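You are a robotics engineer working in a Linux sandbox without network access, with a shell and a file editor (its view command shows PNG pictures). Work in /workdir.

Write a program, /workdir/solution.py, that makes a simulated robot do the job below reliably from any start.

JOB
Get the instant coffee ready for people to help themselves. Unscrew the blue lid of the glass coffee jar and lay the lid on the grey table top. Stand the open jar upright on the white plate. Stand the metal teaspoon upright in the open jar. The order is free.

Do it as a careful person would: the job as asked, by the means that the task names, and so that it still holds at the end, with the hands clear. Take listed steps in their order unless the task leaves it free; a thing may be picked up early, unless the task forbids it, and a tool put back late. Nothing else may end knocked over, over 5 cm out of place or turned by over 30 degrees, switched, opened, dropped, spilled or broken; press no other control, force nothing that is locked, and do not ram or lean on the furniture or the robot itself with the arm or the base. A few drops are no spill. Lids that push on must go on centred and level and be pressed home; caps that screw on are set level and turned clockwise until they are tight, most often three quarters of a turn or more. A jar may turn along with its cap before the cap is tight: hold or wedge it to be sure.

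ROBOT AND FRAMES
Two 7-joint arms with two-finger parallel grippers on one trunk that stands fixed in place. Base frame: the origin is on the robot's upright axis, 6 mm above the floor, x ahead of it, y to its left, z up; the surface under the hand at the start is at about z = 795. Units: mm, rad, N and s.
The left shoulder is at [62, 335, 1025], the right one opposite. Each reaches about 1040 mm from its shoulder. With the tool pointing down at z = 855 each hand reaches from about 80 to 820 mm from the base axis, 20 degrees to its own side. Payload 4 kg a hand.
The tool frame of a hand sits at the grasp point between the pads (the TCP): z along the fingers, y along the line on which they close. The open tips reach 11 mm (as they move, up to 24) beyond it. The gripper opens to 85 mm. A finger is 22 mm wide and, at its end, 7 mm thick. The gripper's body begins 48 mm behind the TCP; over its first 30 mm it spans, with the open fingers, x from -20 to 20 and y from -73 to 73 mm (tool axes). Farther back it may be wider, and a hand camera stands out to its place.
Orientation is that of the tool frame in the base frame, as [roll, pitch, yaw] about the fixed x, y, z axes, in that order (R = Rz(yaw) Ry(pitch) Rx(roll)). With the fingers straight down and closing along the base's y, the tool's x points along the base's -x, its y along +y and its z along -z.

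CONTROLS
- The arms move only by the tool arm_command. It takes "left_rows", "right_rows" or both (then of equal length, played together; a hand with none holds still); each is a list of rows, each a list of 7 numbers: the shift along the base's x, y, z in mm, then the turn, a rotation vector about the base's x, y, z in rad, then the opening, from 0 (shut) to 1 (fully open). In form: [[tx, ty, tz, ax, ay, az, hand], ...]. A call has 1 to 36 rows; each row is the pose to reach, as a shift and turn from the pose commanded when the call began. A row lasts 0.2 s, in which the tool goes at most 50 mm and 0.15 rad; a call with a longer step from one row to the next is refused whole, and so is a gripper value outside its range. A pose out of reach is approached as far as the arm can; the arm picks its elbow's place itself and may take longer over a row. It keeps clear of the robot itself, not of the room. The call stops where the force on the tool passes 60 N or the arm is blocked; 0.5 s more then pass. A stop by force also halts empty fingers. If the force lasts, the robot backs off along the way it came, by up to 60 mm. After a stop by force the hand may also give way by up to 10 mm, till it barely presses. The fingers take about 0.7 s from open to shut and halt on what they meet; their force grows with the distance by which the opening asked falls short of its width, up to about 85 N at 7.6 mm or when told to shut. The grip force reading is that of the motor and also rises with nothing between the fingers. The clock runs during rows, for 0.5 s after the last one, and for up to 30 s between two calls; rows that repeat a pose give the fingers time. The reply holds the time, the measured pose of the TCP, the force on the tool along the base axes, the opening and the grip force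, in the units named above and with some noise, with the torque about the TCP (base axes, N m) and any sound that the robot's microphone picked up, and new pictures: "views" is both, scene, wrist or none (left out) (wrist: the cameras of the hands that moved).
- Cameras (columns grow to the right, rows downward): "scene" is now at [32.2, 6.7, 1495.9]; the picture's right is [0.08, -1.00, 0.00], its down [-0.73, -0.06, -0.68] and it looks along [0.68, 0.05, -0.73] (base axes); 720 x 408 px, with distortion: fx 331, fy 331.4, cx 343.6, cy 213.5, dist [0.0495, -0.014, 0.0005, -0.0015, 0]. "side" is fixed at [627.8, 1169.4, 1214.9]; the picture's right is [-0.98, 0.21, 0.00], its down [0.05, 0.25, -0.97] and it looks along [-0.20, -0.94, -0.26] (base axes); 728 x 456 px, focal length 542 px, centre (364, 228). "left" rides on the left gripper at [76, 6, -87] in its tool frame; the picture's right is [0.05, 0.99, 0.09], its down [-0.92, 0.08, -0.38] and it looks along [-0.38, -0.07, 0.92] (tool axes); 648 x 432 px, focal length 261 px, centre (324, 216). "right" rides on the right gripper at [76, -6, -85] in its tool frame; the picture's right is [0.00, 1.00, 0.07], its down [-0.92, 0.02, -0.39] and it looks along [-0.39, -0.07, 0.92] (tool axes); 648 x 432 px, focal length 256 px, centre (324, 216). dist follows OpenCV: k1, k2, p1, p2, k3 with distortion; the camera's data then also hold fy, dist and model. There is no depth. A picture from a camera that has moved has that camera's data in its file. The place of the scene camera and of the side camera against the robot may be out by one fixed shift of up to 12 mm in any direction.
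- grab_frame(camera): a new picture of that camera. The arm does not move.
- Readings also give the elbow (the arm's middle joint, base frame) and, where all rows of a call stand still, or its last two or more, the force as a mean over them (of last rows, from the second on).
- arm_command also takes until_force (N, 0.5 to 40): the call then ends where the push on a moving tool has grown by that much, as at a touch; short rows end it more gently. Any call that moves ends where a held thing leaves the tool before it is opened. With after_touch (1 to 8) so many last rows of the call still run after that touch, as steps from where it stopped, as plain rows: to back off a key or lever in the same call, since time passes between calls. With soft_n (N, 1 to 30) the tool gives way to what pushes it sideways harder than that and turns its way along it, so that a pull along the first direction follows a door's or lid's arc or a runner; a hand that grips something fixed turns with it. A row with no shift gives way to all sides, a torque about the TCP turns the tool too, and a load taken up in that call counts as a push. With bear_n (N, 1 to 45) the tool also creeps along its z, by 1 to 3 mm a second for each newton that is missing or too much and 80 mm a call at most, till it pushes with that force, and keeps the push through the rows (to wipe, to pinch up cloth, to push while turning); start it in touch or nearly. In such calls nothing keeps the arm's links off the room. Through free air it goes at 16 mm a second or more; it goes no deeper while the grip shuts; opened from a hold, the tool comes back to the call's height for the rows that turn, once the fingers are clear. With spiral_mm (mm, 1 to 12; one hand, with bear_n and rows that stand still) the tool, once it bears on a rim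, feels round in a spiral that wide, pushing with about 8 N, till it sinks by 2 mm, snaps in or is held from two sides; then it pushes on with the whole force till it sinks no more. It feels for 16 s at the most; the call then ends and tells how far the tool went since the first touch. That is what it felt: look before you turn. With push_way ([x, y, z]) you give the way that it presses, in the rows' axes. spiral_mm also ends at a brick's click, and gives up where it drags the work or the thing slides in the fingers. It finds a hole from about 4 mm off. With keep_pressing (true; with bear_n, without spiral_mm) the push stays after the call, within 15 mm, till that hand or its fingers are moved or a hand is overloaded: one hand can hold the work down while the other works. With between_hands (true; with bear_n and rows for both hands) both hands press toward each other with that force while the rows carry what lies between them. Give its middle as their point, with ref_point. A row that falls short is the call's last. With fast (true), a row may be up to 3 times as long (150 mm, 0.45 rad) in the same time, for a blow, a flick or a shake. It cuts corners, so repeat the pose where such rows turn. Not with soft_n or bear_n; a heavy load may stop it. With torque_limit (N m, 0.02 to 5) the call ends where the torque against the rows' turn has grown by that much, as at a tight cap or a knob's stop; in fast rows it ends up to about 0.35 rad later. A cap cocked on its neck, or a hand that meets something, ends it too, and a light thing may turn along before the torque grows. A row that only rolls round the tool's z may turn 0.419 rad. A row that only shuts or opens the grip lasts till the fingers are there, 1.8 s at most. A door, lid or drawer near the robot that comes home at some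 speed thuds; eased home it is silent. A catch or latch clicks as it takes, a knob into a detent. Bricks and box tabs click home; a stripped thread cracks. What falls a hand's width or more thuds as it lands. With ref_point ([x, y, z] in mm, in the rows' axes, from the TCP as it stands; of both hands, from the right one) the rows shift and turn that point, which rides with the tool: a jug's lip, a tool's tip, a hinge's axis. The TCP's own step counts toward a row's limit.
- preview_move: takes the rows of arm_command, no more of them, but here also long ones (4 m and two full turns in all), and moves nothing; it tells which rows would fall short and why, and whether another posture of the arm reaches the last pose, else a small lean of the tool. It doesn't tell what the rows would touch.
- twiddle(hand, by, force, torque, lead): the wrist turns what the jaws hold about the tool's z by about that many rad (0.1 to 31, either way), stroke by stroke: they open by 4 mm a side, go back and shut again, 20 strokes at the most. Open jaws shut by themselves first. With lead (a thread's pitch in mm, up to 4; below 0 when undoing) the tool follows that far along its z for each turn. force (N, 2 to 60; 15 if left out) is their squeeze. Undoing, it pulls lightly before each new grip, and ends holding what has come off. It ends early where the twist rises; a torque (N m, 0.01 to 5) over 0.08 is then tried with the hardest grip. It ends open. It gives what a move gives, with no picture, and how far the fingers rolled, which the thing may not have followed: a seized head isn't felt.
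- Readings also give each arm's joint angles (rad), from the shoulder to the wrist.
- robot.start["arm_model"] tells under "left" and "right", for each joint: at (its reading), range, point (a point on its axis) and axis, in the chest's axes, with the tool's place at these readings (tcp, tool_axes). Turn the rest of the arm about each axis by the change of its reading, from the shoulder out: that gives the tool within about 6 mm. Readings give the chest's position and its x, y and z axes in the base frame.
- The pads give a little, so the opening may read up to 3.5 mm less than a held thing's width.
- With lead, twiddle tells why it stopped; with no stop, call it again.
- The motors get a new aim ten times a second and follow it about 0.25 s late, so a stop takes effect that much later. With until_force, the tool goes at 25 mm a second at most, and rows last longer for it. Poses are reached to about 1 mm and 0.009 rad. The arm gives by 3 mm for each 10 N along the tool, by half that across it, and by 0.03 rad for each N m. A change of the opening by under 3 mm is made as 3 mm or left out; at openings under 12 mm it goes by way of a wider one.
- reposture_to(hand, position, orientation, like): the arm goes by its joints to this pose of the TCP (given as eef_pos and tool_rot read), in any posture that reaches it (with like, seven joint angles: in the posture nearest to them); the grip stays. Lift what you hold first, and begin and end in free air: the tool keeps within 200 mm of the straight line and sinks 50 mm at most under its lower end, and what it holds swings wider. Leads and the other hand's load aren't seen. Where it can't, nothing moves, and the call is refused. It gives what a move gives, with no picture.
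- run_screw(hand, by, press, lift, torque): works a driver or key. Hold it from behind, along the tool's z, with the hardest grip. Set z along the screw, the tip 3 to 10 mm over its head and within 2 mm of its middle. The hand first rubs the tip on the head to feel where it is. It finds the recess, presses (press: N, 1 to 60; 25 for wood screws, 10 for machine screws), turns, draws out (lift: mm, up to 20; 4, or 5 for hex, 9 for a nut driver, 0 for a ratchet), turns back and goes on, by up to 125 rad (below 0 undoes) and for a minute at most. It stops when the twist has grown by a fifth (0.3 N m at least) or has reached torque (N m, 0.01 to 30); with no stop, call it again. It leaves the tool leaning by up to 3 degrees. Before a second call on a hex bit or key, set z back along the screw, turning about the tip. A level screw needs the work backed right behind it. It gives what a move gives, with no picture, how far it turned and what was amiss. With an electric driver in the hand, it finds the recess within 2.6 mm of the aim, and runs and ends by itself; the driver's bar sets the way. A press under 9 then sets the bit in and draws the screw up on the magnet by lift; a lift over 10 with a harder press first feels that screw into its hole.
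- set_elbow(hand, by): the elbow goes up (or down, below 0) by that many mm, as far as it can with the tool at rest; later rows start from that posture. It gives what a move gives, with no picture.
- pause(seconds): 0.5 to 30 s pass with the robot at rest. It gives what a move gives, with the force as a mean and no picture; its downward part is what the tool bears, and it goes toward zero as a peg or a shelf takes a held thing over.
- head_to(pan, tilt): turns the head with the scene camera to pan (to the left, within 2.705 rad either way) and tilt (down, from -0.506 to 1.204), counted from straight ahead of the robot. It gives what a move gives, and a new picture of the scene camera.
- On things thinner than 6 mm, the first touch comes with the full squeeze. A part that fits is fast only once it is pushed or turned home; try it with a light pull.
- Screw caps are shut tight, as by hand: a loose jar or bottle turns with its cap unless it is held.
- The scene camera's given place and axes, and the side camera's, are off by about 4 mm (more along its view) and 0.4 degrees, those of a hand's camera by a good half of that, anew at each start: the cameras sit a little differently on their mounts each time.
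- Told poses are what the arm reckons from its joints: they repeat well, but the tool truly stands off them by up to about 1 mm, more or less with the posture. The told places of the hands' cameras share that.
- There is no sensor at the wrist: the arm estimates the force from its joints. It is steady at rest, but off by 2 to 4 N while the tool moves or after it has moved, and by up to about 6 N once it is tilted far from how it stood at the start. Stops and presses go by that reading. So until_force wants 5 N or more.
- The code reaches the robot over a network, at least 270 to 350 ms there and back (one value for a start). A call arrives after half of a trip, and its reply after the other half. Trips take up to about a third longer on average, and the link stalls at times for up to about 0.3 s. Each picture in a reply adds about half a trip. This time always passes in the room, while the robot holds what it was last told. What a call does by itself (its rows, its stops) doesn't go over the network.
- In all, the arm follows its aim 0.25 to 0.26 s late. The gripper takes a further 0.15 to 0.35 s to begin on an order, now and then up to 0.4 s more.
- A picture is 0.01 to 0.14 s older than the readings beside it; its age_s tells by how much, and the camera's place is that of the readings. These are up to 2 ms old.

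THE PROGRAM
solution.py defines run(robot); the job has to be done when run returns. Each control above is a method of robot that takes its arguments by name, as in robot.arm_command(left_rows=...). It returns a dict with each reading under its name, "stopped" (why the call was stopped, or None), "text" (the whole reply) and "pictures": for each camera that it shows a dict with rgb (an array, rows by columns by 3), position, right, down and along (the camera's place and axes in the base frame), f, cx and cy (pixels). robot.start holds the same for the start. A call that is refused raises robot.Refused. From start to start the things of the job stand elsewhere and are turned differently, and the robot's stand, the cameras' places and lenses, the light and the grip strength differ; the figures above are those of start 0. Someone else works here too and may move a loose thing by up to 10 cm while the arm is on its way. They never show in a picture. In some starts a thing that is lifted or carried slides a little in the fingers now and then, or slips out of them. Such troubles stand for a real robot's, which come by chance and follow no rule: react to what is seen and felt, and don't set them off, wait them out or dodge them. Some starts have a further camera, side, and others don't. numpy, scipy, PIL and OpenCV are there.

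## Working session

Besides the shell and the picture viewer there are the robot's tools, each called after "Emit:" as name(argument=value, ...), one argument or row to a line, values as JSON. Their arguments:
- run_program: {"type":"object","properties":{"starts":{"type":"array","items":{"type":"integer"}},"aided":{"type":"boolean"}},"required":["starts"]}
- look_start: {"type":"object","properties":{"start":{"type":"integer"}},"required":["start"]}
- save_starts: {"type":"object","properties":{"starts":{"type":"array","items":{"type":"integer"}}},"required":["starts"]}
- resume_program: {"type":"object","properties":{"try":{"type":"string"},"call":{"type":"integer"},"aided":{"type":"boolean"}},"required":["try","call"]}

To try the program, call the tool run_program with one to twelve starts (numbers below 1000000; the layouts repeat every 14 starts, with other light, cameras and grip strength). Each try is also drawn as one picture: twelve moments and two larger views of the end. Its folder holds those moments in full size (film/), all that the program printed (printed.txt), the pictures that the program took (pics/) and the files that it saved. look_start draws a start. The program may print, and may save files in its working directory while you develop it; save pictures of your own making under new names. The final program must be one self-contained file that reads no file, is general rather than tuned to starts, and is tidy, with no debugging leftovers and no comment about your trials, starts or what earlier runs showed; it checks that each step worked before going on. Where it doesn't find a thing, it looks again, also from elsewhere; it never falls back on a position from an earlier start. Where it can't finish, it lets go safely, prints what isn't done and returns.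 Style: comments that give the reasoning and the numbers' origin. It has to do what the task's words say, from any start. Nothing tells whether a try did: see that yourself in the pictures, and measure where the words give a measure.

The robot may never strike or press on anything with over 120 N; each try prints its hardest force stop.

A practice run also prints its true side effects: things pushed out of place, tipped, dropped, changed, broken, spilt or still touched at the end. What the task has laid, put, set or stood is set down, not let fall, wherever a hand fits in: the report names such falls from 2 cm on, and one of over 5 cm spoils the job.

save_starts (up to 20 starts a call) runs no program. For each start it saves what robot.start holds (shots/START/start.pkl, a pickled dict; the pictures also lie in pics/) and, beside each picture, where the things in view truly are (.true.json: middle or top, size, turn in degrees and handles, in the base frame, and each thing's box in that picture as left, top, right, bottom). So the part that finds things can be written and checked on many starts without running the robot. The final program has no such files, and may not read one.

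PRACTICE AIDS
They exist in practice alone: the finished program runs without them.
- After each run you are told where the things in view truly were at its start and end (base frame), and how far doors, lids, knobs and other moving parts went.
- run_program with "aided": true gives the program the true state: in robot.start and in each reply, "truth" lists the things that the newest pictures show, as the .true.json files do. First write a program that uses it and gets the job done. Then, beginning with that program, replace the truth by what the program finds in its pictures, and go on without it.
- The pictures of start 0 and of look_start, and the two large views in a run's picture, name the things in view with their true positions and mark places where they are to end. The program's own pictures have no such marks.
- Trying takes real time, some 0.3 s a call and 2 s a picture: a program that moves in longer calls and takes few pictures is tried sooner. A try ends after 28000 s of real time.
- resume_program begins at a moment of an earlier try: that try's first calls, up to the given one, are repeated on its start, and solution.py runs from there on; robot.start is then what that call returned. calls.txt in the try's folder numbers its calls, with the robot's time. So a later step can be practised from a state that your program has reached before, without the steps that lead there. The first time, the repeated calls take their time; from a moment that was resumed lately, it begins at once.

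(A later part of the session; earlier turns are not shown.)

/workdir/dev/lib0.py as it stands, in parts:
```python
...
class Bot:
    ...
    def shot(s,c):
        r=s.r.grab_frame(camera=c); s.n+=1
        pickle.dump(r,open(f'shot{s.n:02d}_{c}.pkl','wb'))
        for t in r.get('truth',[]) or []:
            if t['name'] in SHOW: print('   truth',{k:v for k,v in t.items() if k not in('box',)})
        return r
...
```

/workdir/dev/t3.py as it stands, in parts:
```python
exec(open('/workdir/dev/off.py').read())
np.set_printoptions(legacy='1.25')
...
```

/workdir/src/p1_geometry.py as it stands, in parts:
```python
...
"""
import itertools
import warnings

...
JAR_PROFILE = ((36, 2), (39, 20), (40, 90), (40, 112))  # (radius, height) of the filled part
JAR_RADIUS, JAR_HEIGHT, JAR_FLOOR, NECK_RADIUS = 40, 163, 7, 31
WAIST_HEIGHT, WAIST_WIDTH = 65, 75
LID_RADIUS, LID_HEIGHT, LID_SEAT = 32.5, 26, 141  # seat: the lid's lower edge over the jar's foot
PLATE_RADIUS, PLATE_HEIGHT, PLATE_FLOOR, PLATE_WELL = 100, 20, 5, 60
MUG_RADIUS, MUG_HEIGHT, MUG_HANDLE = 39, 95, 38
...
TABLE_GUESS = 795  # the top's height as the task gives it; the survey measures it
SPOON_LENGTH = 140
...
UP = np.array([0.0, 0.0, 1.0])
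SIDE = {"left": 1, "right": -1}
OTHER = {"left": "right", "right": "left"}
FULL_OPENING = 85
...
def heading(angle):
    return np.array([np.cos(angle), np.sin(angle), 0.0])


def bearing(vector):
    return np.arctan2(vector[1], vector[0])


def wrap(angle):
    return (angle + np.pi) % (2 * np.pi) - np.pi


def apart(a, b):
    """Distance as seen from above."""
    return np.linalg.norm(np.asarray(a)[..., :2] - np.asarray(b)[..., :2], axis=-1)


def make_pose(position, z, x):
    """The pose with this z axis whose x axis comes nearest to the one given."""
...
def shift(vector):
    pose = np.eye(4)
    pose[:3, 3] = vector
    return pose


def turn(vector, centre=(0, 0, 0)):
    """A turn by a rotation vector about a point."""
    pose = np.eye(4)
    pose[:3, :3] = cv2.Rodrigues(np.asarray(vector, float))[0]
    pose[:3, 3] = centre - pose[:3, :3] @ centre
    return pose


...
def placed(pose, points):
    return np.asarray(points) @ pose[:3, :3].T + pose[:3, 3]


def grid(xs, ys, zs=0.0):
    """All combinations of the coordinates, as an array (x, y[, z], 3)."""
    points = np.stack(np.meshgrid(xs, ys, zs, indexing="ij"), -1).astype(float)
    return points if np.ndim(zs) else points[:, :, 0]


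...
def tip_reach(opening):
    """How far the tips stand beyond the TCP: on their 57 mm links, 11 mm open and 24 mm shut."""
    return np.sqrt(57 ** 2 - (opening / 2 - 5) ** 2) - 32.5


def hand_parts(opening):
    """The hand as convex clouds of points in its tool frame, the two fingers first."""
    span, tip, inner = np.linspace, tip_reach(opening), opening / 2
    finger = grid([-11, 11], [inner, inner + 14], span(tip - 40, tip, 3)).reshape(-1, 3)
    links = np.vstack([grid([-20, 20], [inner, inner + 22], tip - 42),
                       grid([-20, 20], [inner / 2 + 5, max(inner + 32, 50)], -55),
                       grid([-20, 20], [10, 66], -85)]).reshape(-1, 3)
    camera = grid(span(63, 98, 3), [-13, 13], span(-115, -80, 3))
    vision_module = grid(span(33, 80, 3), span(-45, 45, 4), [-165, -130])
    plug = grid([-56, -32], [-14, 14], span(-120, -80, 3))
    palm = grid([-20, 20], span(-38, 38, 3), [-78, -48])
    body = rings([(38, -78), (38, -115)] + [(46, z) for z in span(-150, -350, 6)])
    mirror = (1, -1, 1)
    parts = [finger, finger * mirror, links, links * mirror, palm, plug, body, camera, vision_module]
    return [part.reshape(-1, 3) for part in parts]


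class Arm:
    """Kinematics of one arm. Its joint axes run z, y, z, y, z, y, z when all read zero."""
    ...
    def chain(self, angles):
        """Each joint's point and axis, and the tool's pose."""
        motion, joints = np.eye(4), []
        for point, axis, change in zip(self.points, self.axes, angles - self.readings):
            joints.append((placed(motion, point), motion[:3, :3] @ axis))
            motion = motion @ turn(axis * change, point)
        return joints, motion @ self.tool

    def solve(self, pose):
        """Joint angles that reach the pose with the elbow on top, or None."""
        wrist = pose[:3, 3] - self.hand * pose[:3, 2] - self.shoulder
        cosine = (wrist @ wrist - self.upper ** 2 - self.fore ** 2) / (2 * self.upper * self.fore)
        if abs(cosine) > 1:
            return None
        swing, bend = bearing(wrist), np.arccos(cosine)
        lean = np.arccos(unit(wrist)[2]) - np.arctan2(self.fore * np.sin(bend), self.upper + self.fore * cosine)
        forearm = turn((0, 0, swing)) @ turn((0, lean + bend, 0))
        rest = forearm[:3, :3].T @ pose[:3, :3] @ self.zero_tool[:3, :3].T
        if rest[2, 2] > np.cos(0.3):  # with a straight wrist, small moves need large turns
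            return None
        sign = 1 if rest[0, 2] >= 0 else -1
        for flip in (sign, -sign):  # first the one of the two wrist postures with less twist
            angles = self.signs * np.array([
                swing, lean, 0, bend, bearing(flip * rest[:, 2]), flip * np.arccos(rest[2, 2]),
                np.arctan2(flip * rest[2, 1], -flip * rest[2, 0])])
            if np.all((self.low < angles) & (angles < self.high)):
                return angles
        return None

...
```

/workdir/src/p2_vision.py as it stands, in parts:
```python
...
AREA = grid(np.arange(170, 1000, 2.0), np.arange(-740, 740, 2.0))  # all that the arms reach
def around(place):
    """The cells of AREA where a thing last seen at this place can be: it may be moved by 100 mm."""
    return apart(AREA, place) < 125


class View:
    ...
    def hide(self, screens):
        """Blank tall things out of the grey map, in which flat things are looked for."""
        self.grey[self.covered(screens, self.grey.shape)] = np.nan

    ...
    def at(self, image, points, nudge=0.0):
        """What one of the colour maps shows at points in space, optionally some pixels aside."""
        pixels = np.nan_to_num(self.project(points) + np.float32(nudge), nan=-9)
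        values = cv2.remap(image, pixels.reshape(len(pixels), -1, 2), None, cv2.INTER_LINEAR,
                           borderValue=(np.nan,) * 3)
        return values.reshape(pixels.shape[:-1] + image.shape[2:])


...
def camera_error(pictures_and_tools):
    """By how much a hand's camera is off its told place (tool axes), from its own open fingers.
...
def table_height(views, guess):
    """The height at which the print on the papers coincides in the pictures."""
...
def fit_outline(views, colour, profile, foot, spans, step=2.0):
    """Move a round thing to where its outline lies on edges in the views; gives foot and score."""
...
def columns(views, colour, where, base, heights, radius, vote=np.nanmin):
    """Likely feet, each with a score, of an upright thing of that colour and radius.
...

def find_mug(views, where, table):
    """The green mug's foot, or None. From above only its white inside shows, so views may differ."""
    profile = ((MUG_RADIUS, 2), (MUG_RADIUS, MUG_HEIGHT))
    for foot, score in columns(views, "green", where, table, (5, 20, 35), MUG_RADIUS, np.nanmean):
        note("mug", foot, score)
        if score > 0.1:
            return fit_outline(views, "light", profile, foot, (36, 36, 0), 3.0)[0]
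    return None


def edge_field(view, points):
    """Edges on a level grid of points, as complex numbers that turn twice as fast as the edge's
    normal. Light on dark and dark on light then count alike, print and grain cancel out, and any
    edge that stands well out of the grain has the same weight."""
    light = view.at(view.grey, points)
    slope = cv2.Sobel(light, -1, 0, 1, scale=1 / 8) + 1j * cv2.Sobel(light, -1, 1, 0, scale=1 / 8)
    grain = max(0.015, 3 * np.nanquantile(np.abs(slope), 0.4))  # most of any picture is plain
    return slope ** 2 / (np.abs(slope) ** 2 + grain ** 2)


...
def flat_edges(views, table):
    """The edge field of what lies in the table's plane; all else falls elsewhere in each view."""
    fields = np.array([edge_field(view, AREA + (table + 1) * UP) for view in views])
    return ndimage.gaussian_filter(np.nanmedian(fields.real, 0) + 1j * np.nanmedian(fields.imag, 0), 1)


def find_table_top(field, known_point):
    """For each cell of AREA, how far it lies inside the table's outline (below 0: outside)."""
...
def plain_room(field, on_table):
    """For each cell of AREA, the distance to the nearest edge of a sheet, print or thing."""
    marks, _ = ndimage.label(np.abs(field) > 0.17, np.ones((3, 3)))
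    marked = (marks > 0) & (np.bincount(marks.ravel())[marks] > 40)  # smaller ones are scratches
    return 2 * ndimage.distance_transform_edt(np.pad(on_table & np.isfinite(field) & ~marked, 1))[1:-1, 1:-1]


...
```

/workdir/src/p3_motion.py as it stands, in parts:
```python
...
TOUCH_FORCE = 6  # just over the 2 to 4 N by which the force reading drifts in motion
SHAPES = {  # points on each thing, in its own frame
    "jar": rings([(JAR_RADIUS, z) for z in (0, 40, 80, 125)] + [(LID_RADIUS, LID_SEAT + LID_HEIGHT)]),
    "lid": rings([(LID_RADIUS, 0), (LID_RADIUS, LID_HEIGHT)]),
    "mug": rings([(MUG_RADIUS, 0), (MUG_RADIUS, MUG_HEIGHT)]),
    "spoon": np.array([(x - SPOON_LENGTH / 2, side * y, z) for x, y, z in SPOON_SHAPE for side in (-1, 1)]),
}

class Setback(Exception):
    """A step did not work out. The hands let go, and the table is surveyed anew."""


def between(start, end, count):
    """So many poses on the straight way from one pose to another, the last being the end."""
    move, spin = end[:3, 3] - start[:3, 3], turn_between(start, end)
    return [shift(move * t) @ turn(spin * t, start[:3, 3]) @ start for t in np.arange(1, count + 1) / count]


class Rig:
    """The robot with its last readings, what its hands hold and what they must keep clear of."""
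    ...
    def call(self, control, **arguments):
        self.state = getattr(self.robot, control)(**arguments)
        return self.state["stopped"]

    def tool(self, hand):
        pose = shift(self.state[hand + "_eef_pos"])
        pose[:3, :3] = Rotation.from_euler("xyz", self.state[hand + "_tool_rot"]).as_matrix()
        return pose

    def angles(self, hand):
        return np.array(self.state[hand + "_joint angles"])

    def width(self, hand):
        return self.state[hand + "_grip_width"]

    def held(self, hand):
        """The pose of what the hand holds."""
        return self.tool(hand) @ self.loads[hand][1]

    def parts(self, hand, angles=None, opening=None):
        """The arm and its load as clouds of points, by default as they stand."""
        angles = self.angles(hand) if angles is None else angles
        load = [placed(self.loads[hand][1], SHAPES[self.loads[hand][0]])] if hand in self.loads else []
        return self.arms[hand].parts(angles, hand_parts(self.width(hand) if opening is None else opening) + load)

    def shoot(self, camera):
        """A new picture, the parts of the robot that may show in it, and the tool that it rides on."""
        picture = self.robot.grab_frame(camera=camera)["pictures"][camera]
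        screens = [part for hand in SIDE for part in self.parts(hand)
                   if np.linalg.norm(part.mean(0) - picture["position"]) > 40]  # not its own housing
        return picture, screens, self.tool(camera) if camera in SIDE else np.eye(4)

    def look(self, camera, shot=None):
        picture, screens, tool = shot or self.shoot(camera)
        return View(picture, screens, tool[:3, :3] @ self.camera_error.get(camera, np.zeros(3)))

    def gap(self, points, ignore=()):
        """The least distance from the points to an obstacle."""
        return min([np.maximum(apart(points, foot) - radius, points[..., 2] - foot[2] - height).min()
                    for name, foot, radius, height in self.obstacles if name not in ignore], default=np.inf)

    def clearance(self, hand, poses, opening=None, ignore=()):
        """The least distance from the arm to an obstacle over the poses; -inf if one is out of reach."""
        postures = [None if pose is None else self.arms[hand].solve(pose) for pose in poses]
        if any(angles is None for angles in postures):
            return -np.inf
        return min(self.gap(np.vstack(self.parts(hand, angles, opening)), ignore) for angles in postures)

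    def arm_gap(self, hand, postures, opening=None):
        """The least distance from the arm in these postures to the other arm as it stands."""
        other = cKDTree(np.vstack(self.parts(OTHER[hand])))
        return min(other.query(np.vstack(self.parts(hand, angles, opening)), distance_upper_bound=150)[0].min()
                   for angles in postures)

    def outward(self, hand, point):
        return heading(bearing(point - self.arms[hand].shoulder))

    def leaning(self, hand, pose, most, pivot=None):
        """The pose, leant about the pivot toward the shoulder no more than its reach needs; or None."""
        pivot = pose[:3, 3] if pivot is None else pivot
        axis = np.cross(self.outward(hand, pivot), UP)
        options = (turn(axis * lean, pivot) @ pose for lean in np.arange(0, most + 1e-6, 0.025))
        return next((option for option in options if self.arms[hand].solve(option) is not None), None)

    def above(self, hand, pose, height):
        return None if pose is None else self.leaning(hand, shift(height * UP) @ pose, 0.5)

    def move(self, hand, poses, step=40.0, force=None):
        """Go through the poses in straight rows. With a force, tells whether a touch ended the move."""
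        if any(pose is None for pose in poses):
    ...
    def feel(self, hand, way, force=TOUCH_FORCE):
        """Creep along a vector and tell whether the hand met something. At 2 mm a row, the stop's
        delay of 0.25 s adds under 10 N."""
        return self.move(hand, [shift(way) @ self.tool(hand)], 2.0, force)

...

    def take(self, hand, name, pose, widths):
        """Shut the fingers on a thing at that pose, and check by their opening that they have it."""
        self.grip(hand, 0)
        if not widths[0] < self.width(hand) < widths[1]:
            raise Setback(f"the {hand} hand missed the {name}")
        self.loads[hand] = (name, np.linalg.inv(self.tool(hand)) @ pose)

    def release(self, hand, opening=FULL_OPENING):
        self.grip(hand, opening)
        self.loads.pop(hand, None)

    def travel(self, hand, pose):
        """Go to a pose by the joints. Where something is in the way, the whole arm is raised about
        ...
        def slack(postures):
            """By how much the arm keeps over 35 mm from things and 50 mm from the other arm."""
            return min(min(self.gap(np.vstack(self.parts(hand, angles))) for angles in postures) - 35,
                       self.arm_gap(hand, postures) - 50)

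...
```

```bash
cd /workdir && python - <<'E'
s=open('src/p3_motion.py').read()
s=s.replace('''    def parts(self, hand, angles=None, opening=None):
        """The arm and its load as clouds of points, by default as they stand."""
        angles = self.angles(hand) if angles is None else angles
        load = [placed(self.loads[hand][1], SHAPES[self.loads[hand][0]])] if hand in self.loads else []
        return self.arms[hand].parts(angles, hand_parts(self.width(hand) if opening is None else opening) + load)
''','''    def holder(self, name):
        """The hand that holds the thing, or None. The fingers' opening tells if it has slipped out."""
        for hand, (load, _) in list(self.loads.items()):
            if not GRIP_WIDTHS[load][0] < self.width(hand) < GRIP_WIDTHS[load][1]:
                del self.loads[hand]
        return next((hand for hand, (load, _) in self.loads.items() if load == name), None)

    def parts(self, hand, angles=None, opening=None, loaded=False):
        """The arm as clouds of points, by default as it stands and without its load."""
        on_tool = hand_parts(round(self.width(hand) if opening is None else opening))
        if loaded and hand in self.loads:
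            on_tool = on_tool + [placed(self.loads[hand][1], SHAPES[self.loads[hand][0]])]
        return self.arms[hand].parts(self.angles(hand) if angles is None else angles, on_tool)
''')
a=s.index('    def clearance('); b=s.index('    def outward(')
s=s[:a]+'''    def arm_gap(self, hand, postures, opening=None):
        """The least distance from the arm in these postures to the other arm, loads included."""
        other = cKDTree(np.vstack(self.parts(OTHER[hand], loaded=True)))
        points = np.vstack([part for angles in postures for part in self.parts(hand, angles, opening, True)])
        return other.query(points, distance_upper_bound=150)[0].min()

    def feasible(self, hand, poses, opening, margin, ignore=("table",)):
        """Whether the arm reaches all the poses and keeps the margin from the obstacles there."""
        postures = [self.arms[hand].solve(pose) for pose in poses]
        return (all(angles is not None for angles in postures) and
                all(self.gap(np.vstack(self.parts(hand, angles, opening)), ignore) > margin for angles in postures))

    def strain(self, hand, poses):
        """How near the poses take the joints to the ends of their ranges; inf if out of reach."""
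        arm = self.arms[hand]
        postures = [arm.solve(pose) for pose in poses]
        if any(angles is None for angles in postures):
            return np.inf
        return np.mean(((2 * np.array(postures) - arm.low - arm.high) / (arm.high - arm.low)) ** 4)

'''+s[b:]
s=s.replace('''    def take(self, hand, name, pose, widths):
        """Shut the fingers on a thing at that pose, and check by their opening that they have it."""
        self.grip(hand, 0)
        if not widths[0] < self.width(hand) < widths[1]:''','''    def take(self, hand, name, pose):
        """Shut the fingers on a thing at that pose, and check by their opening that they have it."""
        self.grip(hand, 0)
        if not GRIP_WIDTHS[name][0] < self.width(hand) < GRIP_WIDTHS[name][1]:''')
s=s.replace("self.gap(np.vstack(self.parts(hand, angles))) for","self.gap(np.vstack(self.parts(hand, angles, loaded=True))) for")
s=s.replace('''}


class Setback''','''}
GRIP_WIDTHS = {"jar": (69, 83.5), "lid": (57, 70), "spoon": (1.2, 14)}  # readings that mean "held"


class Setback''')
open('src/p3_motion.py','w').write(s)
s=open('src/p1_geometry.py').read()
s=s.replace("import itertools\n","import functools\nimport itertools\n").replace("def hand_parts(","@functools.cache\ndef hand_parts(")
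s=s.replace('''with the elbow on top, or None."""
''','''with the elbow on top, or None."""
        if pose is None:
            return None
''')
open('src/p1_geometry.py','w').write(s)
s=open('src/p2_vision.py').read()
a=s.index('def find_mug'); b=s.index('def edge_field')
s=s[:a]+'''def find_mug(views, where, table):
    """The green mug's pose, x toward its handle, or None."""
    profile = ((MUG_RADIUS, 2), (MUG_RADIUS, MUG_HEIGHT))
    handle = grid(MUG_RADIUS + np.arange(10, MUG_HANDLE, 6), [0], np.arange(20, 85, 8)).reshape(-1, 3)
    # From above only its white inside shows, so here the views need not all agree.
    for foot, score in columns(views, "green", where, table, (5, 20, 35), MUG_RADIUS, np.nanmean):
        note("mug", foot, score)
        if score > 0.1:
            foot, _ = fit_outline(views, "light", profile, foot, (36, 36, 0), 3.0)
            poses = [shift(foot) @ turn(angle * UP) for angle in np.radians(np.arange(0, 360, 10))]
            points = np.array([placed(pose, handle) for pose in poses])
            return poses[np.argmax(np.nansum(np.nanmin([view.at(view.green, points) for view in views], 0), 1))]
    return None


'''+s[b:]
open('src/p2_vision.py','w').write(s)
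E
cat > src/p4_job.py <<'E'


# ---------------------------------------------------------------------------------------------
# What is known of the table
# ---------------------------------------------------------------------------------------------

# Where the hands survey from, as (x, |y|, forward tilt), 400 mm over the top: near, far and wide.
# Each place on the table then shows in about three pictures. The last is also where they rest.
STANDS = ((400, 200, 0.14), (620, 170, 0.43), (480, 440, 0.3))
# Offsets (x, |y|) of the stands for looking again, when something was not found.
ELSEWHERE = ((0, 0), (-30, 110), (25, -30), (-50, 60))


def stand_pose(hand, stand, offset=(0, 0)):
    x, y, tilt = stand
    position = (x + offset[0], SIDE[hand] * (y + offset[1]), TABLE_GUESS + 400)
    return make_pose(position, (np.sin(tilt), 0, -np.cos(tilt)), heading(0))


def from_line(points, start, end):
    """Distance, as seen from above, of points from the stretch between two places."""
    way = (end - start)[:2]
    share = np.clip((points - start)[..., :2] @ way / max(way @ way, 1), 0, 1)
    return apart(points, start[:2] + share[..., None] * way)


class Scene:
    """Feet of the round things, poses of mug and spoon (None if not found), and maps over AREA."""

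    def __init__(self, rig):
        self.rig = rig
        self.table = self.plate = self.jar = self.lid = self.mug = self.spoon = None
        self.inside = None  # distance inside the table's outline
        self.room = None  # radius of bare top round each cell
        self.ever_room = 0.0  # the same, at its largest so far: it tells what the lid now covers
        self.not_bare = []  # places that looked bare but did not feel so
        self.not_spoon = []  # places that looked like the spoon only from afar
        self.misses = 0

    def survey(self, spoon_wanted):
        rig, shots = self.rig, []
        for stand in STANDS:
            for hand in SIDE:
                rig.travel(hand, stand_pose(hand, stand, ELSEWHERE[self.misses % len(ELSEWHERE)]))
            shots += [(hand, rig.shoot(hand)) for hand in SIDE]
        if self.table is None:
            for hand in SIDE:
                rig.camera_error[hand] = camera_error([(shot[0], shot[2]) for name, shot in shots if name == hand])
        views = [rig.look(hand, shot) for hand, shot in shots]
        # The head's camera is too far out to measure by, but its angle helps to rule things out.
        self.read(views, rig.look("scene"), spoon_wanted)
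        if any(thing is None for thing in [self.plate, self.jar, self.lid] + [self.spoon] * spoon_wanted):
            self.misses += 1
        self.publish()

    def read(self, views, head_view, spoon_wanted):
        if self.table is None:
            self.table = table_height(views, TABLE_GUESS)
            self.inside = find_table_top(flat_edges(views, self.table), STANDS[-1][0] * heading(0))
        where, all_views = self.inside > -15, views + [head_view]

        self.plate = find_plate(views, where, self.table)
        self.jar = find_jar(all_views, where, self.table)
        if self.jar_on_plate():
            self.jar = find_jar(views, around(self.jar), self.table + PLATE_FLOOR)
        self.mug = find_mug(all_views, where, self.table)
        at_jar = np.zeros_like(where) if self.jar is None else apart(AREA, self.jar) < 1.5 * JAR_RADIUS
        lids = (find_lid(views, cells, self.table + height) for cells, height in
                ((at_jar, LID_SEAT), (where & ~at_jar, 0), (where & ~at_jar, PLATE_HEIGHT)))
        self.lid = next((lid for lid in lids if lid is not None), None)

        tall = [SHAPES[name] + foot for name, foot in (("jar", self.jar), ("lid", self.lid)) if foot is not None]
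        tall += [] if self.mug is None else [placed(self.mug, SHAPES["mug"])]
        for view in views:
            view.hide(tall)
        self.room = plain_room(flat_edges(views, self.table), self.inside > 0)
        if self.plate is not None:
            self.room = np.minimum(self.room, apart(AREA, self.plate) - PLATE_RADIUS)
        self.ever_room = np.maximum(self.ever_room, self.room)

        spoons = find_spoons(views, self.inside > 0, self.table) if spoon_wanted else []
        self.spoon = next((pose for pose, score in spoons if score > 0.1 and
                           all(apart(pose[:3, 3], place) > 25 for place in self.not_spoon)), None)

    def publish(self):
        """Tell the rig what stands in its way. The mug gets 8 mm extra, since it is never seen closely."""
        obstacles = [("table", self.table * UP, np.inf, 0), ("trunk and head", np.zeros(3), 130, np.inf),
                     ("plate", self.plate, PLATE_RADIUS, PLATE_HEIGHT),
                     ("jar", self.jar, JAR_RADIUS, LID_SEAT + LID_HEIGHT),
                     ("lid", None if self.jar_shut() else self.lid, LID_RADIUS, LID_HEIGHT)]
        if self.mug is not None:
            handle = placed(self.mug, (MUG_RADIUS + MUG_HANDLE / 2, 0, 0))
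            obstacles += [("mug", self.mug[:3, 3], MUG_RADIUS + 8, MUG_HEIGHT),
                          ("mug", handle, MUG_HANDLE / 2 + 8, MUG_HEIGHT - 10)]
        self.rig.obstacles = [one for one in obstacles if one[1] is not None and not self.rig.holder(one[0])]

    def jar_shut(self):
        return self.jar is not None and self.lid is not None and apart(self.lid, self.jar) < JAR_RADIUS

    def jar_on_plate(self, within=PLATE_RADIUS):
        return self.jar is not None and self.plate is not None and apart(self.jar, self.plate) < within

    def lid_on_table(self):
        return (self.lid is not None and self.lid[2] < self.table + 12 and
                self.ever_room[apart(AREA, self.lid) < 4].max(initial=0) > LID_RADIUS - 5)

    def from_spoon(self, points):
        if self.spoon is None:
            return np.inf
        return from_line(points, *placed(self.spoon, [(-SPOON_LENGTH / 2, 0, 0), (SPOON_LENGTH / 2, 0, 0)]))


# ---------------------------------------------------------------------------------------------
# The lid
# ---------------------------------------------------------------------------------------------

def lid_grips(rig, hand, lid):
    """Top grips on the lid, those with the camera outward first. The tips end 7 mm over its edge."""
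    outward = bearing(rig.outward(hand, lid))
    return [make_pose(lid + (7 + tip_reach(2 * LID_RADIUS)) * UP, -UP, heading(outward + yaw))
            for yaw in sorted(np.arange(-2, 2.1, 0.4), key=abs)]


def lid_reach(rig, hand, lid, opening):
    """A pose over a lid on the table and one that grips it, or None. Leant by 0.2 rad at most, the
    lid's middle has 6 mm to settle."""
    for grip in lid_grips(rig, hand, lid):
        grip = rig.leaning(hand, grip, 0.2, lid)
        poses = [rig.above(hand, grip, 60), grip]
        if (rig.feasible(hand, poses, opening, 8, ("table", "lid")) and
                rig.arm_gap(hand, map(rig.arms[hand].solve, poses), opening) > 35):
            return poses
    return None


def lid_spot_costs(rig, scene, hand, jar):
    """Over AREA: how bad a place each cell is for the lid, while the jar stands at the given foot."""
    room = np.minimum(scene.room, apart(AREA, jar) - 2 * JAR_RADIUS)
    reach = apart(AREA, rig.arms[hand].shoulder)
    off_way = from_line(AREA, jar, scene.plate)
    costs = (10 * np.maximum(0, LID_RADIUS + 20 - room)  # well clear of sheets and the table's edge
             + 2 * np.maximum(0, reach - 700)  # beyond that the hand has to lean
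             + 4 * np.maximum(0, 100 - scene.from_spoon(AREA))  # fingers need room beside the spoon
             + np.maximum(0, 90 - off_way)  # the jar should not pass over it
             + 0.5 * from_line(AREA, scene.jar, scene.plate))  # far off, a blank pad can pass for table
    return np.where((room > LID_RADIUS + 2) & (reach < 775), costs, np.inf)


def lay_lid(rig, scene):
    hand = rig.holder("lid")
    costs = lid_spot_costs(rig, scene, hand, scene.jar)
    for _ in range(60):
        for place in scene.not_bare:
            costs[apart(AREA, place) < 150] = np.inf
        if not np.isfinite(costs.min()):
            break
        spot = AREA.reshape(-1, 3)[np.argmin(costs)] + scene.table * UP
        costs[apart(AREA, spot) < 15] = np.inf
        poses = lid_reach(rig, hand, spot, FULL_OPENING)
        if poses is None:
            continue
        rig.travel(hand, poses[0])
        rig.move(hand, [rig.above(hand, poses[1], 45)])
        touched = rig.move(hand, [poses[1], shift(-10 * UP) @ poses[1]], 2.0, TOUCH_FORCE)
        if touched and rig.tool(hand)[2, 3] < poses[1][2, 3] + 18:  # a slide in the fingers may explain 18
            rig.release(hand)
            scene.lid = spot
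            scene.publish()
            rig.move(hand, poses[:1])
            return
        scene.not_bare.append(spot)
        rig.move(hand, poses[:1])
    raise Setback("no bare table top for the lid is within reach")


def move_lid(rig, scene):
    """Lay the lid on bare table top, from the hand or from where it has come to lie."""
    if not rig.holder("lid"):
        hand = min(SIDE, key=lambda hand: apart(scene.lid, rig.arms[hand].shoulder))

        def plan():
            return lid_reach(rig, hand, scene.lid, FULL_OPENING)

        def see(view):
            return find_lid([view], around(scene.lid), scene.lid[2])

        poses = close_in(rig, scene, hand, "lid", plan, see)
        if rig.move(hand, poses, 5.0, TOUCH_FORCE):
            raise Setback("the fingers met something beside the lid")
        rig.take(hand, "lid", shift(scene.lid))
        scene.publish()
        rig.move(hand, poses[:1])
    lay_lid(rig, scene)


def unscrew(rig, scene, hand):
    """Take the lid off the jar, which stands on its foot in the other hand's grip."""
    def plan():
        for grip in lid_grips(rig, hand, scene.lid):
            poses = [rig.above(hand, grip, 70), rig.above(hand, grip, 30), rig.leaning(hand, grip, 0.03)]
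            if rig.feasible(hand, poses, FULL_OPENING, 8):
                return poses
        return None

    def see(view):
        return find_lid([view], apart(AREA, scene.lid) < 30, scene.lid[2])

    poses = close_in(rig, scene, hand, "lid", plan, see)
    rig.move(hand, poses[1:2])
    if rig.move(hand, poses[2:], 5.0, TOUCH_FORCE):
        raise Setback("the fingers met the lid's top")
    for _ in range(3):
        # The thread takes about one turn. The torque lets a tight lid be tried with the hardest grip.
        rig.call("twiddle", hand=hand, by=-9, force=40, torque=3, lead=-3)
        seat = rig.tool(hand)
        rig.take(hand, "lid", shift(scene.lid + seat[:3, 3] - poses[2][:3, 3]))
        # A lid that is still on its thread holds the hand back within a few mm.
        if not rig.move(hand, [rig.above(hand, seat, 20)], 3.0, 2 * TOUCH_FORCE):
            rig.move(hand, [rig.above(hand, seat, 60)])
            if not rig.holder("lid"):
                raise Setback("the lid has slipped out")
            scene.lid = None
            return
        rig.move(hand, [seat])
        rig.release(hand, 2 * LID_RADIUS + 9)
    raise Setback("the lid does not come off")


def close_in(rig, scene, hand, name, plan, see):
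    """Go to the first of the planned poses and look at the thing from there, until it is where the
    plan took it to be. Gives the poses planned for where it was seen last."""
    settled = False
    for _ in range(5):
        poses = plan()
        if poses is None:
            raise Setback(f"the {hand} hand cannot get at the {name}")
        if settled:
            return poses
        rig.travel(hand, poses[0])
        seen = see(rig.look(hand))
        if seen is None:
            raise Setback(f"the {name} is not where it was")
        settled = np.linalg.norm(seen - getattr(scene, name)) < 12
        setattr(scene, name, seen)
        note("close_in", name, scene)
        scene.publish()
    raise Setback(f"the {name} does not stay in its place")


# ---------------------------------------------------------------------------------------------
# The jar
# ---------------------------------------------------------------------------------------------

# Pitched down by 10 degrees, the hand's plug stays 24 mm over the table, above the plate's rim,
# and its camera stays out of the circle of the fingers that turn the lid.
SIDE_PITCH = np.radians(10)
CARRY_HEIGHT = 38  # clears the plate's rim and the pad of paper, with a margin for sliding


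def side_grip(foot, azimuth):
    way = heading(azimuth) * np.cos(SIDE_PITCH) - UP * np.sin(SIDE_PITCH)
    return make_pose(foot + WAIST_HEIGHT * UP - 4 * way, way, UP)


def backed(pose, distance):
    return pose @ shift((0, 0, -distance))


def carry_path(rig, hand, grip, start, goal):
    """Poses that carry the jar upright from one foot to another, the last with it set down; or None.
    The jar turns about its own axis as suits the arm, and there is room to draw the hand back."""
    for lift in (CARRY_HEIGHT * UP, (CARRY_HEIGHT + MUG_HEIGHT) * UP):
        if rig.gap(SHAPES["jar"] + np.linspace(start, goal, 30)[:, None] + lift, ("jar",)) < 8:
            continue
        paths = []
        for spin in np.arange(-2.4, 2.5, 0.15):
            end = shift(goal) @ turn(spin * UP)
            jars = [shift(start + lift)] + between(shift(start + lift), shift(lift) @ end, 8) + [end]
            paths.append([jar @ shift(-start) @ grip for jar in jars])
        for path in sorted(paths, key=lambda path: rig.strain(hand, path + [backed(path[-1], 90)])):
            if rig.feasible(hand, path + [backed(path[-1], 90)], FULL_OPENING, 6, ("table", "jar")):
                return path
    return None


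def opening_places(rig, scene):
    """Pairs of a holding hand and a foot where the other hand can unscrew from straight above,
    the best first: with little carrying, above all of the open jar, and a good spot for the lid."""
    plate, options = scene.plate + PLATE_FLOOR * UP, []
    cells = AREA[::10, ::10] + scene.table * UP
    cells = cells[(scene.inside[::10, ::10] > 70) & (scene.from_spoon(cells) > JAR_RADIUS + 35)]
    for top in SIDE:
        def suits(foot):
            grip = lid_grips(rig, top, foot + LID_SEAT * UP)[0]
            spare = shift(20 * UP + 15 * rig.outward(top, foot)) @ grip
            return rig.feasible(top, [grip, spare], FULL_OPENING, 30, ("jar",))

        def carrying(foot):
            return sum(weight * leg + 200 * (leg > 0)
                       for weight, leg in ((1, apart(foot, scene.jar)), (2, apart(foot, plate))))

        free = (foot for foot in sorted(cells[apart(cells, rig.arms[top].shoulder) < 690], key=carrying)
                if rig.gap(SHAPES["jar"] + foot, ("table", "jar")) > 30 and suits(foot))
        for foot in [foot for foot in (scene.jar, plate) if suits(foot)] + list(itertools.islice(free, 0, 60, 15)):
            cost = carrying(foot) + min(2000, lid_spot_costs(rig, scene, top, foot).min())
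            options.append((cost, OTHER[top], foot))
    return [option[1:] for option in sorted(options, key=lambda option: option[0])]


def plan_jar(rig, scene):
    """The holding hand, the side from which it comes and the feet at which it sets the jar down."""
    plate = scene.plate + PLATE_FLOOR * UP
    places = opening_places(rig, scene) if scene.jar_shut() else [
        (hand, plate) for hand in sorted(SIDE, key=lambda hand: apart(plate, rig.arms[hand].shoulder))]
    for hand, place in places:
        stops = [place] * bool(apart(place, scene.jar)) + [plate] * bool(apart(place, plate))
        for azimuth in sorted(np.arange(-3, 3, 0.1), key=lambda a: rig.strain(hand, jar_approach(scene.jar, a))):
            path = jar_approach(scene.jar, azimuth)
            if not rig.feasible(hand, path, FULL_OPENING, 6, ("table", "jar")):
                continue
            for start, goal in zip([scene.jar] + stops, stops):
                path = path and carry_path(rig, hand, path[-1], start, goal)
            if path:
                return hand, azimuth, place
    raise Setback("no hand can take the jar to the plate")


def jar_approach(foot, azimuth):
    """From 130 mm the whole jar and its surroundings are in view; at 65 mm the tips are about to pass it."""
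    return [backed(side_grip(foot, azimuth), distance) for distance in (130, 65, 0)]


def take_jar(rig, scene, hand, azimuth):
    planned, shut = scene.jar, scene.jar_shut()
    rig.travel(hand, jar_approach(planned, azimuth)[0])
    for stage in (1, 2):
        seen = find_jar([rig.look(hand)], around(planned), planned[2])
        if seen is None or apart(seen, planned) > 12:
            raise Setback("the jar is not where it was")
        scene.jar = seen
        note("close_in", "jar", scene)
        if rig.move(hand, [jar_approach(seen, azimuth)[i] for i in (stage - 1, stage)], 10.0, TOUCH_FORCE):
            raise Setback("the hand met something on its way round the jar")
    rig.take(hand, "jar", shift(scene.jar))
    scene.publish()
    if shut:
        scene.lid = np.append(scene.jar[:2], scene.lid[2])


def watch_plate(rig, scene, hand):
    """Find the plate anew with the free hand's camera, from where it stands or else from elsewhere."""
    home = bearing(rig.arms[hand].shoulder - scene.plate)
    poses = [None]
    for slope, distance, aside in itertools.product((1.2, 0.95, 0.75, 0.6), (350, 450), (0.5, 1, 0)):
        back = heading(home - SIDE[hand] * aside) * np.cos(slope) + UP * np.sin(slope)
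        poses.append(make_pose(scene.plate + distance * back, -back, UP))
    views = (pose for pose in poses if pose is None or rig.feasible(hand, [pose], FULL_OPENING, 70, ())
             and rig.arm_gap(hand, [rig.arms[hand].solve(pose)]) > 80)
    for pose in itertools.islice(views, 4):
        if pose is not None:
            rig.travel(hand, pose)
        seen = find_plate([rig.look(hand)], around(scene.plate), scene.table)
        if seen is not None:
            scene.plate = seen
            note("close_in", "plate", scene)
            scene.publish()
            return
    raise Setback("the plate is not where it was")


def carry_jar(rig, scene, hand, goal):
    """Carry the jar to over a foot."""
    below = rig.held(hand)[:3, 3].copy()
    drop, below[2] = below[2] - scene.jar[2], scene.jar[2]
    path = carry_path(rig, hand, shift(-drop * UP) @ rig.tool(hand), below, goal)
    if path is None:
        raise Setback("the jar cannot be carried on in this grip")
    rig.move(hand, path[:1], 12.0)
    rig.move(hand, path[1:-1], 20.0)  # at 100 mm/s a jar that slips out stays on its foot


def set_jar_down(rig, scene, hand, level):
    foot = rig.held(hand)[:3, 3]
    if not rig.holder("jar") or not rig.feel(hand, (level - 12 - foot[2]) * UP):
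        raise Setback("the jar has found nothing to stand on")
    foot = np.append(foot[:2], level)
    if scene.jar_shut():
        scene.lid = scene.lid + foot - scene.jar
    scene.jar = foot
    rig.loads[hand] = ("jar", np.linalg.inv(rig.tool(hand)) @ shift(foot))  # it may have slid in the grip


def jar_to_plate(rig, scene, hand):
    """The plate may be moved while the jar is on its way, so it is looked at once the jar is over it."""
    other = OTHER[hand]
    for _ in range(4):
        rig.travel(other, stand_pose(other, STANDS[-1]))
        carry_jar(rig, scene, hand, scene.plate + PLATE_FLOOR * UP)
        watch_plate(rig, scene, other)
        if apart(rig.held(hand)[:3, 3], scene.plate) < 10:
            set_jar_down(rig, scene, hand, scene.table + PLATE_FLOOR)
            return
    raise Setback("the plate does not stay in its place")


def serve_jar(rig, scene):
    """Open the jar if it is shut, and stand it on the plate."""
    hand, azimuth, place = plan_jar(rig, scene)
    note("plan_jar", hand, azimuth, place)
    on_plate, stays = apart(place, scene.plate) == 0, apart(place, scene.jar) == 0
    take_jar(rig, scene, hand, azimuth)
    if on_plate:
        jar_to_plate(rig, scene, hand)
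    elif not stays:
        carry_jar(rig, scene, hand, place)
        set_jar_down(rig, scene, hand, scene.table)
    if scene.jar_shut():
        unscrew(rig, scene, OTHER[hand])
        lay_lid(rig, scene)
    if not on_plate:
        jar_to_plate(rig, scene, hand)
    rig.release(hand)
    scene.publish()
    rig.move(hand, [backed(rig.tool(hand), 90)], 15.0)


# ---------------------------------------------------------------------------------------------
# The spoon
# ---------------------------------------------------------------------------------------------

PINCH = 62 - SPOON_LENGTH / 2  # 62 mm from its end the handle arches high enough to pinch its edges
PINCH_OPENING = 22
BITE = 26  # how much of the handle the second hand takes; this leaves 25 mm between the hands
BITE_OPENING = 40


def handle_grip(angle, facing):
    """In the spoon's frame: the grip on the handle's flat faces, fingers along it or at that angle."""
    tips = make_pose((BITE - SPOON_LENGTH / 2, 0, 3), heading(0), facing * heading(np.pi / 2))
    return backed(tips @ turn((0, angle, 0), (0, 0, -BITE / 2)), tip_reach(0))


def insertion(rig, hand, jar, spoon_in_tool):
    """Poses that lead the spoon from over the mouth down to 9 mm over the jar's floor; or None.

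    Where the reach asks for it, the spoon leans about the mouth's middle, less and less as the
    bowl goes deeper: it has 20 mm to the wall. The last pose draws the open fingers out again.
    """
    mouth, poses = jar + JAR_HEIGHT * UP, []
    # Deeper than this, the links behind the fingers would meet the rim; sooner if they stand askew.
    bottom = JAR_HEIGHT - JAR_FLOOR - 9 - 25 * abs(spoon_in_tool[0, 0])
    for depth in (-30, 30, 70, 110, bottom - 20):
        middle = 7 if depth < 50 else 3  # over the spoon's underside: first of the bowl, then of the fingers
        tip = make_pose(placed(spoon_in_tool, (SPOON_LENGTH / 2, 0, middle)), spoon_in_tool[:3, 0], heading(0))
        upright = make_pose(mouth - depth * UP, -UP, rig.outward(hand, mouth)) @ np.linalg.inv(tip)
        poses.append(rig.leaning(hand, upright, min(0.55, 20 / max(depth, 1)), mouth))
    if any(pose is None for pose in poses):
        return None
    along = poses[-1][:3, :3] @ spoon_in_tool[:3, 0]
    return poses + [shift(20 * along) @ poses[-1]]


def handover(rig, scene, giver, spoon_in_tool, angle):
    """Poses for the giving hand (offer, away) and the taking hand (ready, grip); or None.

    With the spoon slanting, bowl down, both hands can come from above and meet low over the table.
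    """
    taker = OTHER[giver]
    for height, slope, swing, x, y in itertools.product((45, 130, 220), (0.8, 1.1, 0.5), (0, 0.5, -0.5),
                                                        (500, 420, 580), (0, 120, -120)):
        toward = heading(SIDE[taker] * np.pi / 2 + swing)
        along = -toward * np.cos(slope) - UP * np.sin(slope)
        middle = (x, y, scene.table + height + np.sin(slope) * SPOON_LENGTH / 2)
        spoon = make_pose(middle, UP * np.cos(slope) - toward * np.sin(slope), along)
        offer, grip = spoon @ np.linalg.inv(spoon_in_tool), spoon @ handle_grip(angle, SIDE[taker])
        giving, taking = [offer, backed(offer, 100)], [backed(grip, 100), grip]
        if (rig.gap(placed(spoon, SHAPES["spoon"]), ("table",)) > 35 and
                rig.feasible(giver, giving, BITE_OPENING, 35) and rig.feasible(taker, taking, BITE_OPENING, 35)):
            return giving, taking
    return None


def grip_angle(rig, scene, hand):
    """The least angle between fingers and handle with which the hand reaches into the jar; or None."""
    return next((angle for angle in (0, 0.1, 0.2, 0.3, 0.4)
                 if insertion(rig, hand, scene.jar + 8 * rig.outward(hand, scene.jar),
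                              np.linalg.inv(handle_grip(angle, SIDE[hand])))), None)


def pinches(rig, scene, hand):
    """Ways to pick the spoon up, as (lean, poses from above down), the most upright first."""
    angle = grip_angle(rig, scene, OTHER[hand])
    if angle is None:
        return
    spot = placed(scene.spoon, (PINCH, 0, 0))
    taker = cKDTree(placed(scene.spoon @ handle_grip(angle, -SIDE[hand]), np.vstack(hand_parts(BITE_OPENING))))
    outward = bearing(rig.outward(hand, spot))
    for lean in np.arange(0, 0.56, 0.05):
        grips = [turn(-lean * heading(outward + aside + np.pi / 2), spot)
                 @ backed(make_pose(spot, -UP, facing * scene.spoon[:3, 0]), tip_reach(PINCH_OPENING))
                 for facing in (1, -1) for aside in np.arange(8 if lean else 1) * np.pi / 4]
        for grip in sorted(grips, key=lambda grip: rig.strain(hand, [grip])):
            body = placed(grip, np.vstack(hand_parts(PINCH_OPENING)))
            grip = shift((scene.table - body[:, 2].min()) * UP) @ grip  # a leaning hand lands on a corner
            poses = [rig.above(hand, grip, 90), shift(20 * UP) @ grip, grip]
            if (rig.feasible(hand, poses, PINCH_OPENING, 4) and rig.feasible(hand, poses[:1], FULL_OPENING, 15)
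                    and taker.query(body)[0].min() > 14
                    and handover(rig, scene, hand, np.linalg.inv(grip) @ scene.spoon, angle)):
                yield lean + angle, poses


def pick_spoon(rig, scene):
    effort, hand = min((next(pinches(rig, scene, hand), (np.inf,))[0], hand) for hand in SIDE)
    if not np.isfinite(effort):
        raise Setback("no hand can get at the spoon")

    def plan():
        return next(pinches(rig, scene, hand), (None, None))[1]

    def see(view):
        for pose, score in find_spoons([view], around(scene.spoon[:3, 3]) & (scene.inside > 0), scene.table)[:1]:
            if score > 0.2:
                return pose
        scene.not_spoon.append(scene.spoon[:3, 3])
        return None

    over, near, _ = close_in(rig, scene, hand, "spoon", plan, see)
    rig.grip(hand, PINCH_OPENING)
    rig.travel(hand, over)
    rig.move(hand, between(over, near, 4)[2:3], 25.0)
    if rig.move(hand, [near], 4.0, TOUCH_FORCE) or not rig.feel(hand, -32 * UP):
        raise Setback("the fingers did not find the table beside the spoon")
    rig.move(hand, [shift(2 * UP) @ rig.tool(hand)])  # by that much the arm gave at the touch
    rig.take(hand, "spoon", scene.spoon)
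    rig.move(hand, [near, over], 20.0)


def pass_spoon(rig, scene, giver):
    taker = OTHER[giver]
    angle = grip_angle(rig, scene, taker)
    poses = None if angle is None else handover(rig, scene, giver, rig.loads[giver][1], angle)
    if poses is None:
        raise Setback("there is no room to pass the spoon on")
    (offer, away), (ready, grip) = poses
    rig.travel(giver, offer)
    rig.grip(taker, BITE_OPENING)
    rig.travel(taker, ready)
    rig.move(taker, [backed(grip, BITE + 15)], 25.0)
    if rig.move(taker, [grip], 5.0, TOUCH_FORCE):
        raise Setback("the fingers met the handle's end")
    rig.take(taker, "spoon", rig.held(giver))
    rig.release(giver, BITE_OPENING)
    rig.move(giver, [away], 20.0)
    rig.travel(giver, stand_pose(giver, STANDS[-1]))


def stand_spoon(rig, scene, hand):
    def plan():
        return insertion(rig, hand, scene.jar, rig.loads[hand][1])

    def see(view):
        return find_jar([view], around(scene.jar), scene.jar[2])

    poses = close_in(rig, scene, hand, "jar", plan, see)
    rig.move(hand, poses[:1])
    touched = rig.move(hand, poses[1:], 4.0, 5)
    # A touch near the end is the jar's floor, which a spoon that has slid in the fingers meets early.
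    if touched and rig.tool(hand)[2, 3] > poses[-1][2, 3] + 25 or not rig.holder("spoon"):
        rig.move(hand, [pose for pose in poses[::-1] if pose[2, 3] > rig.tool(hand)[2, 3]] + poses[:1], 10.0)
        raise Setback("the spoon did not go down into the jar")
    rig.release(hand, 10)  # wider than 16 mm, the fingers would press on the neck
    scene.spoon_in_jar = True
    rig.move(hand, [poses[-2], poses[-3], rig.above(hand, poses[-3], 40)], 8.0)


def serve_spoon(rig, scene):
    if not rig.holder("spoon"):
        pick_spoon(rig, scene)
    hand = rig.holder("spoon")
    if hand and rig.loads[hand][1][2, 0] < 0.7:  # it lies across the fingers, not along them
        pass_spoon(rig, scene, hand)
    if not rig.holder("spoon"):
        raise Setback("the spoon has slipped out")
    stand_spoon(rig, scene, rig.holder("spoon"))


# ---------------------------------------------------------------------------------------------
# The job
# ---------------------------------------------------------------------------------------------

ROUNDS = 14
TRIES = 5  # for each step


def clear_hands(rig, scene):
    """From any state to the hands at rest. The jar is set down; a lid or spoon stays in hand."""
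    hands = sorted(SIDE, key=lambda hand: -rig.tool(hand)[2, 3])  # the upper one first
    for hand in hands:
        if rig.holder("jar") == hand:
            set_jar_down(rig, scene, hand, scene.table)
            rig.release(hand)
        elif hand not in rig.loads and rig.asked[hand] == 0:
            rig.release(hand, FULL_OPENING if rig.width(hand) > 40 else rig.width(hand) + 10)
        if scene.table is not None:
            scene.publish()
        if min(rig.gap(np.vstack(rig.parts(hand))), rig.arm_gap(hand, [rig.angles(hand)])) < 30:
            way_out = (rig.leaning(hand, backed(rig.tool(hand), distance), 0.3) for distance in (80, 60, 40, 20))
            rig.move(hand, [next((pose for pose in way_out if pose is not None), rig.tool(hand))], 15.0)
    for hand in hands:
        rig.travel(hand, stand_pose(hand, STANDS[-1]))
        if hand not in rig.loads and rig.width(hand) < FULL_OPENING - 1:
            rig.release(hand)


def missing_steps(rig, scene):
    """What is not done, each with its step, or with None where the step cannot be begun."""
    found = scene.jar is not None and scene.plate is not None
    jar_ready = scene.jar_on_plate(PLATE_WELL - JAR_PROFILE[0][0]) and not scene.jar_shut()
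    lid_at_hand = found and not scene.jar_shut() and (scene.lid is not None or rig.holder("lid"))
    spoon_at_hand = jar_ready and (scene.spoon is not None or rig.holder("spoon")) and not rig.holder("lid")
    steps = (("the lid does not lie on the table top", scene.lid_on_table(), lid_at_hand and not rig.holder("spoon"), move_lid),
             ("the jar does not stand open on the plate", jar_ready, found, serve_jar),
             ("the spoon does not stand in the jar", scene.spoon_in_jar, spoon_at_hand, serve_spoon))
    return {text: step if possible else None for text, done, possible, step in steps if not done}


def put_down_loads(rig, scene):
    """On giving up: lower whatever is still in hand until it touches, and let go there."""
    for hand in list(rig.loads):
        rest = rig.tool(hand)
        rig.move(hand, [shift((scene.table - rest[2, 3]) * UP) @ rest], 5.0, TOUCH_FORCE)
        rig.release(hand)
        rig.move(hand, [rest])


def run(robot):
    rig = Rig(robot)
    scene = Scene(rig)
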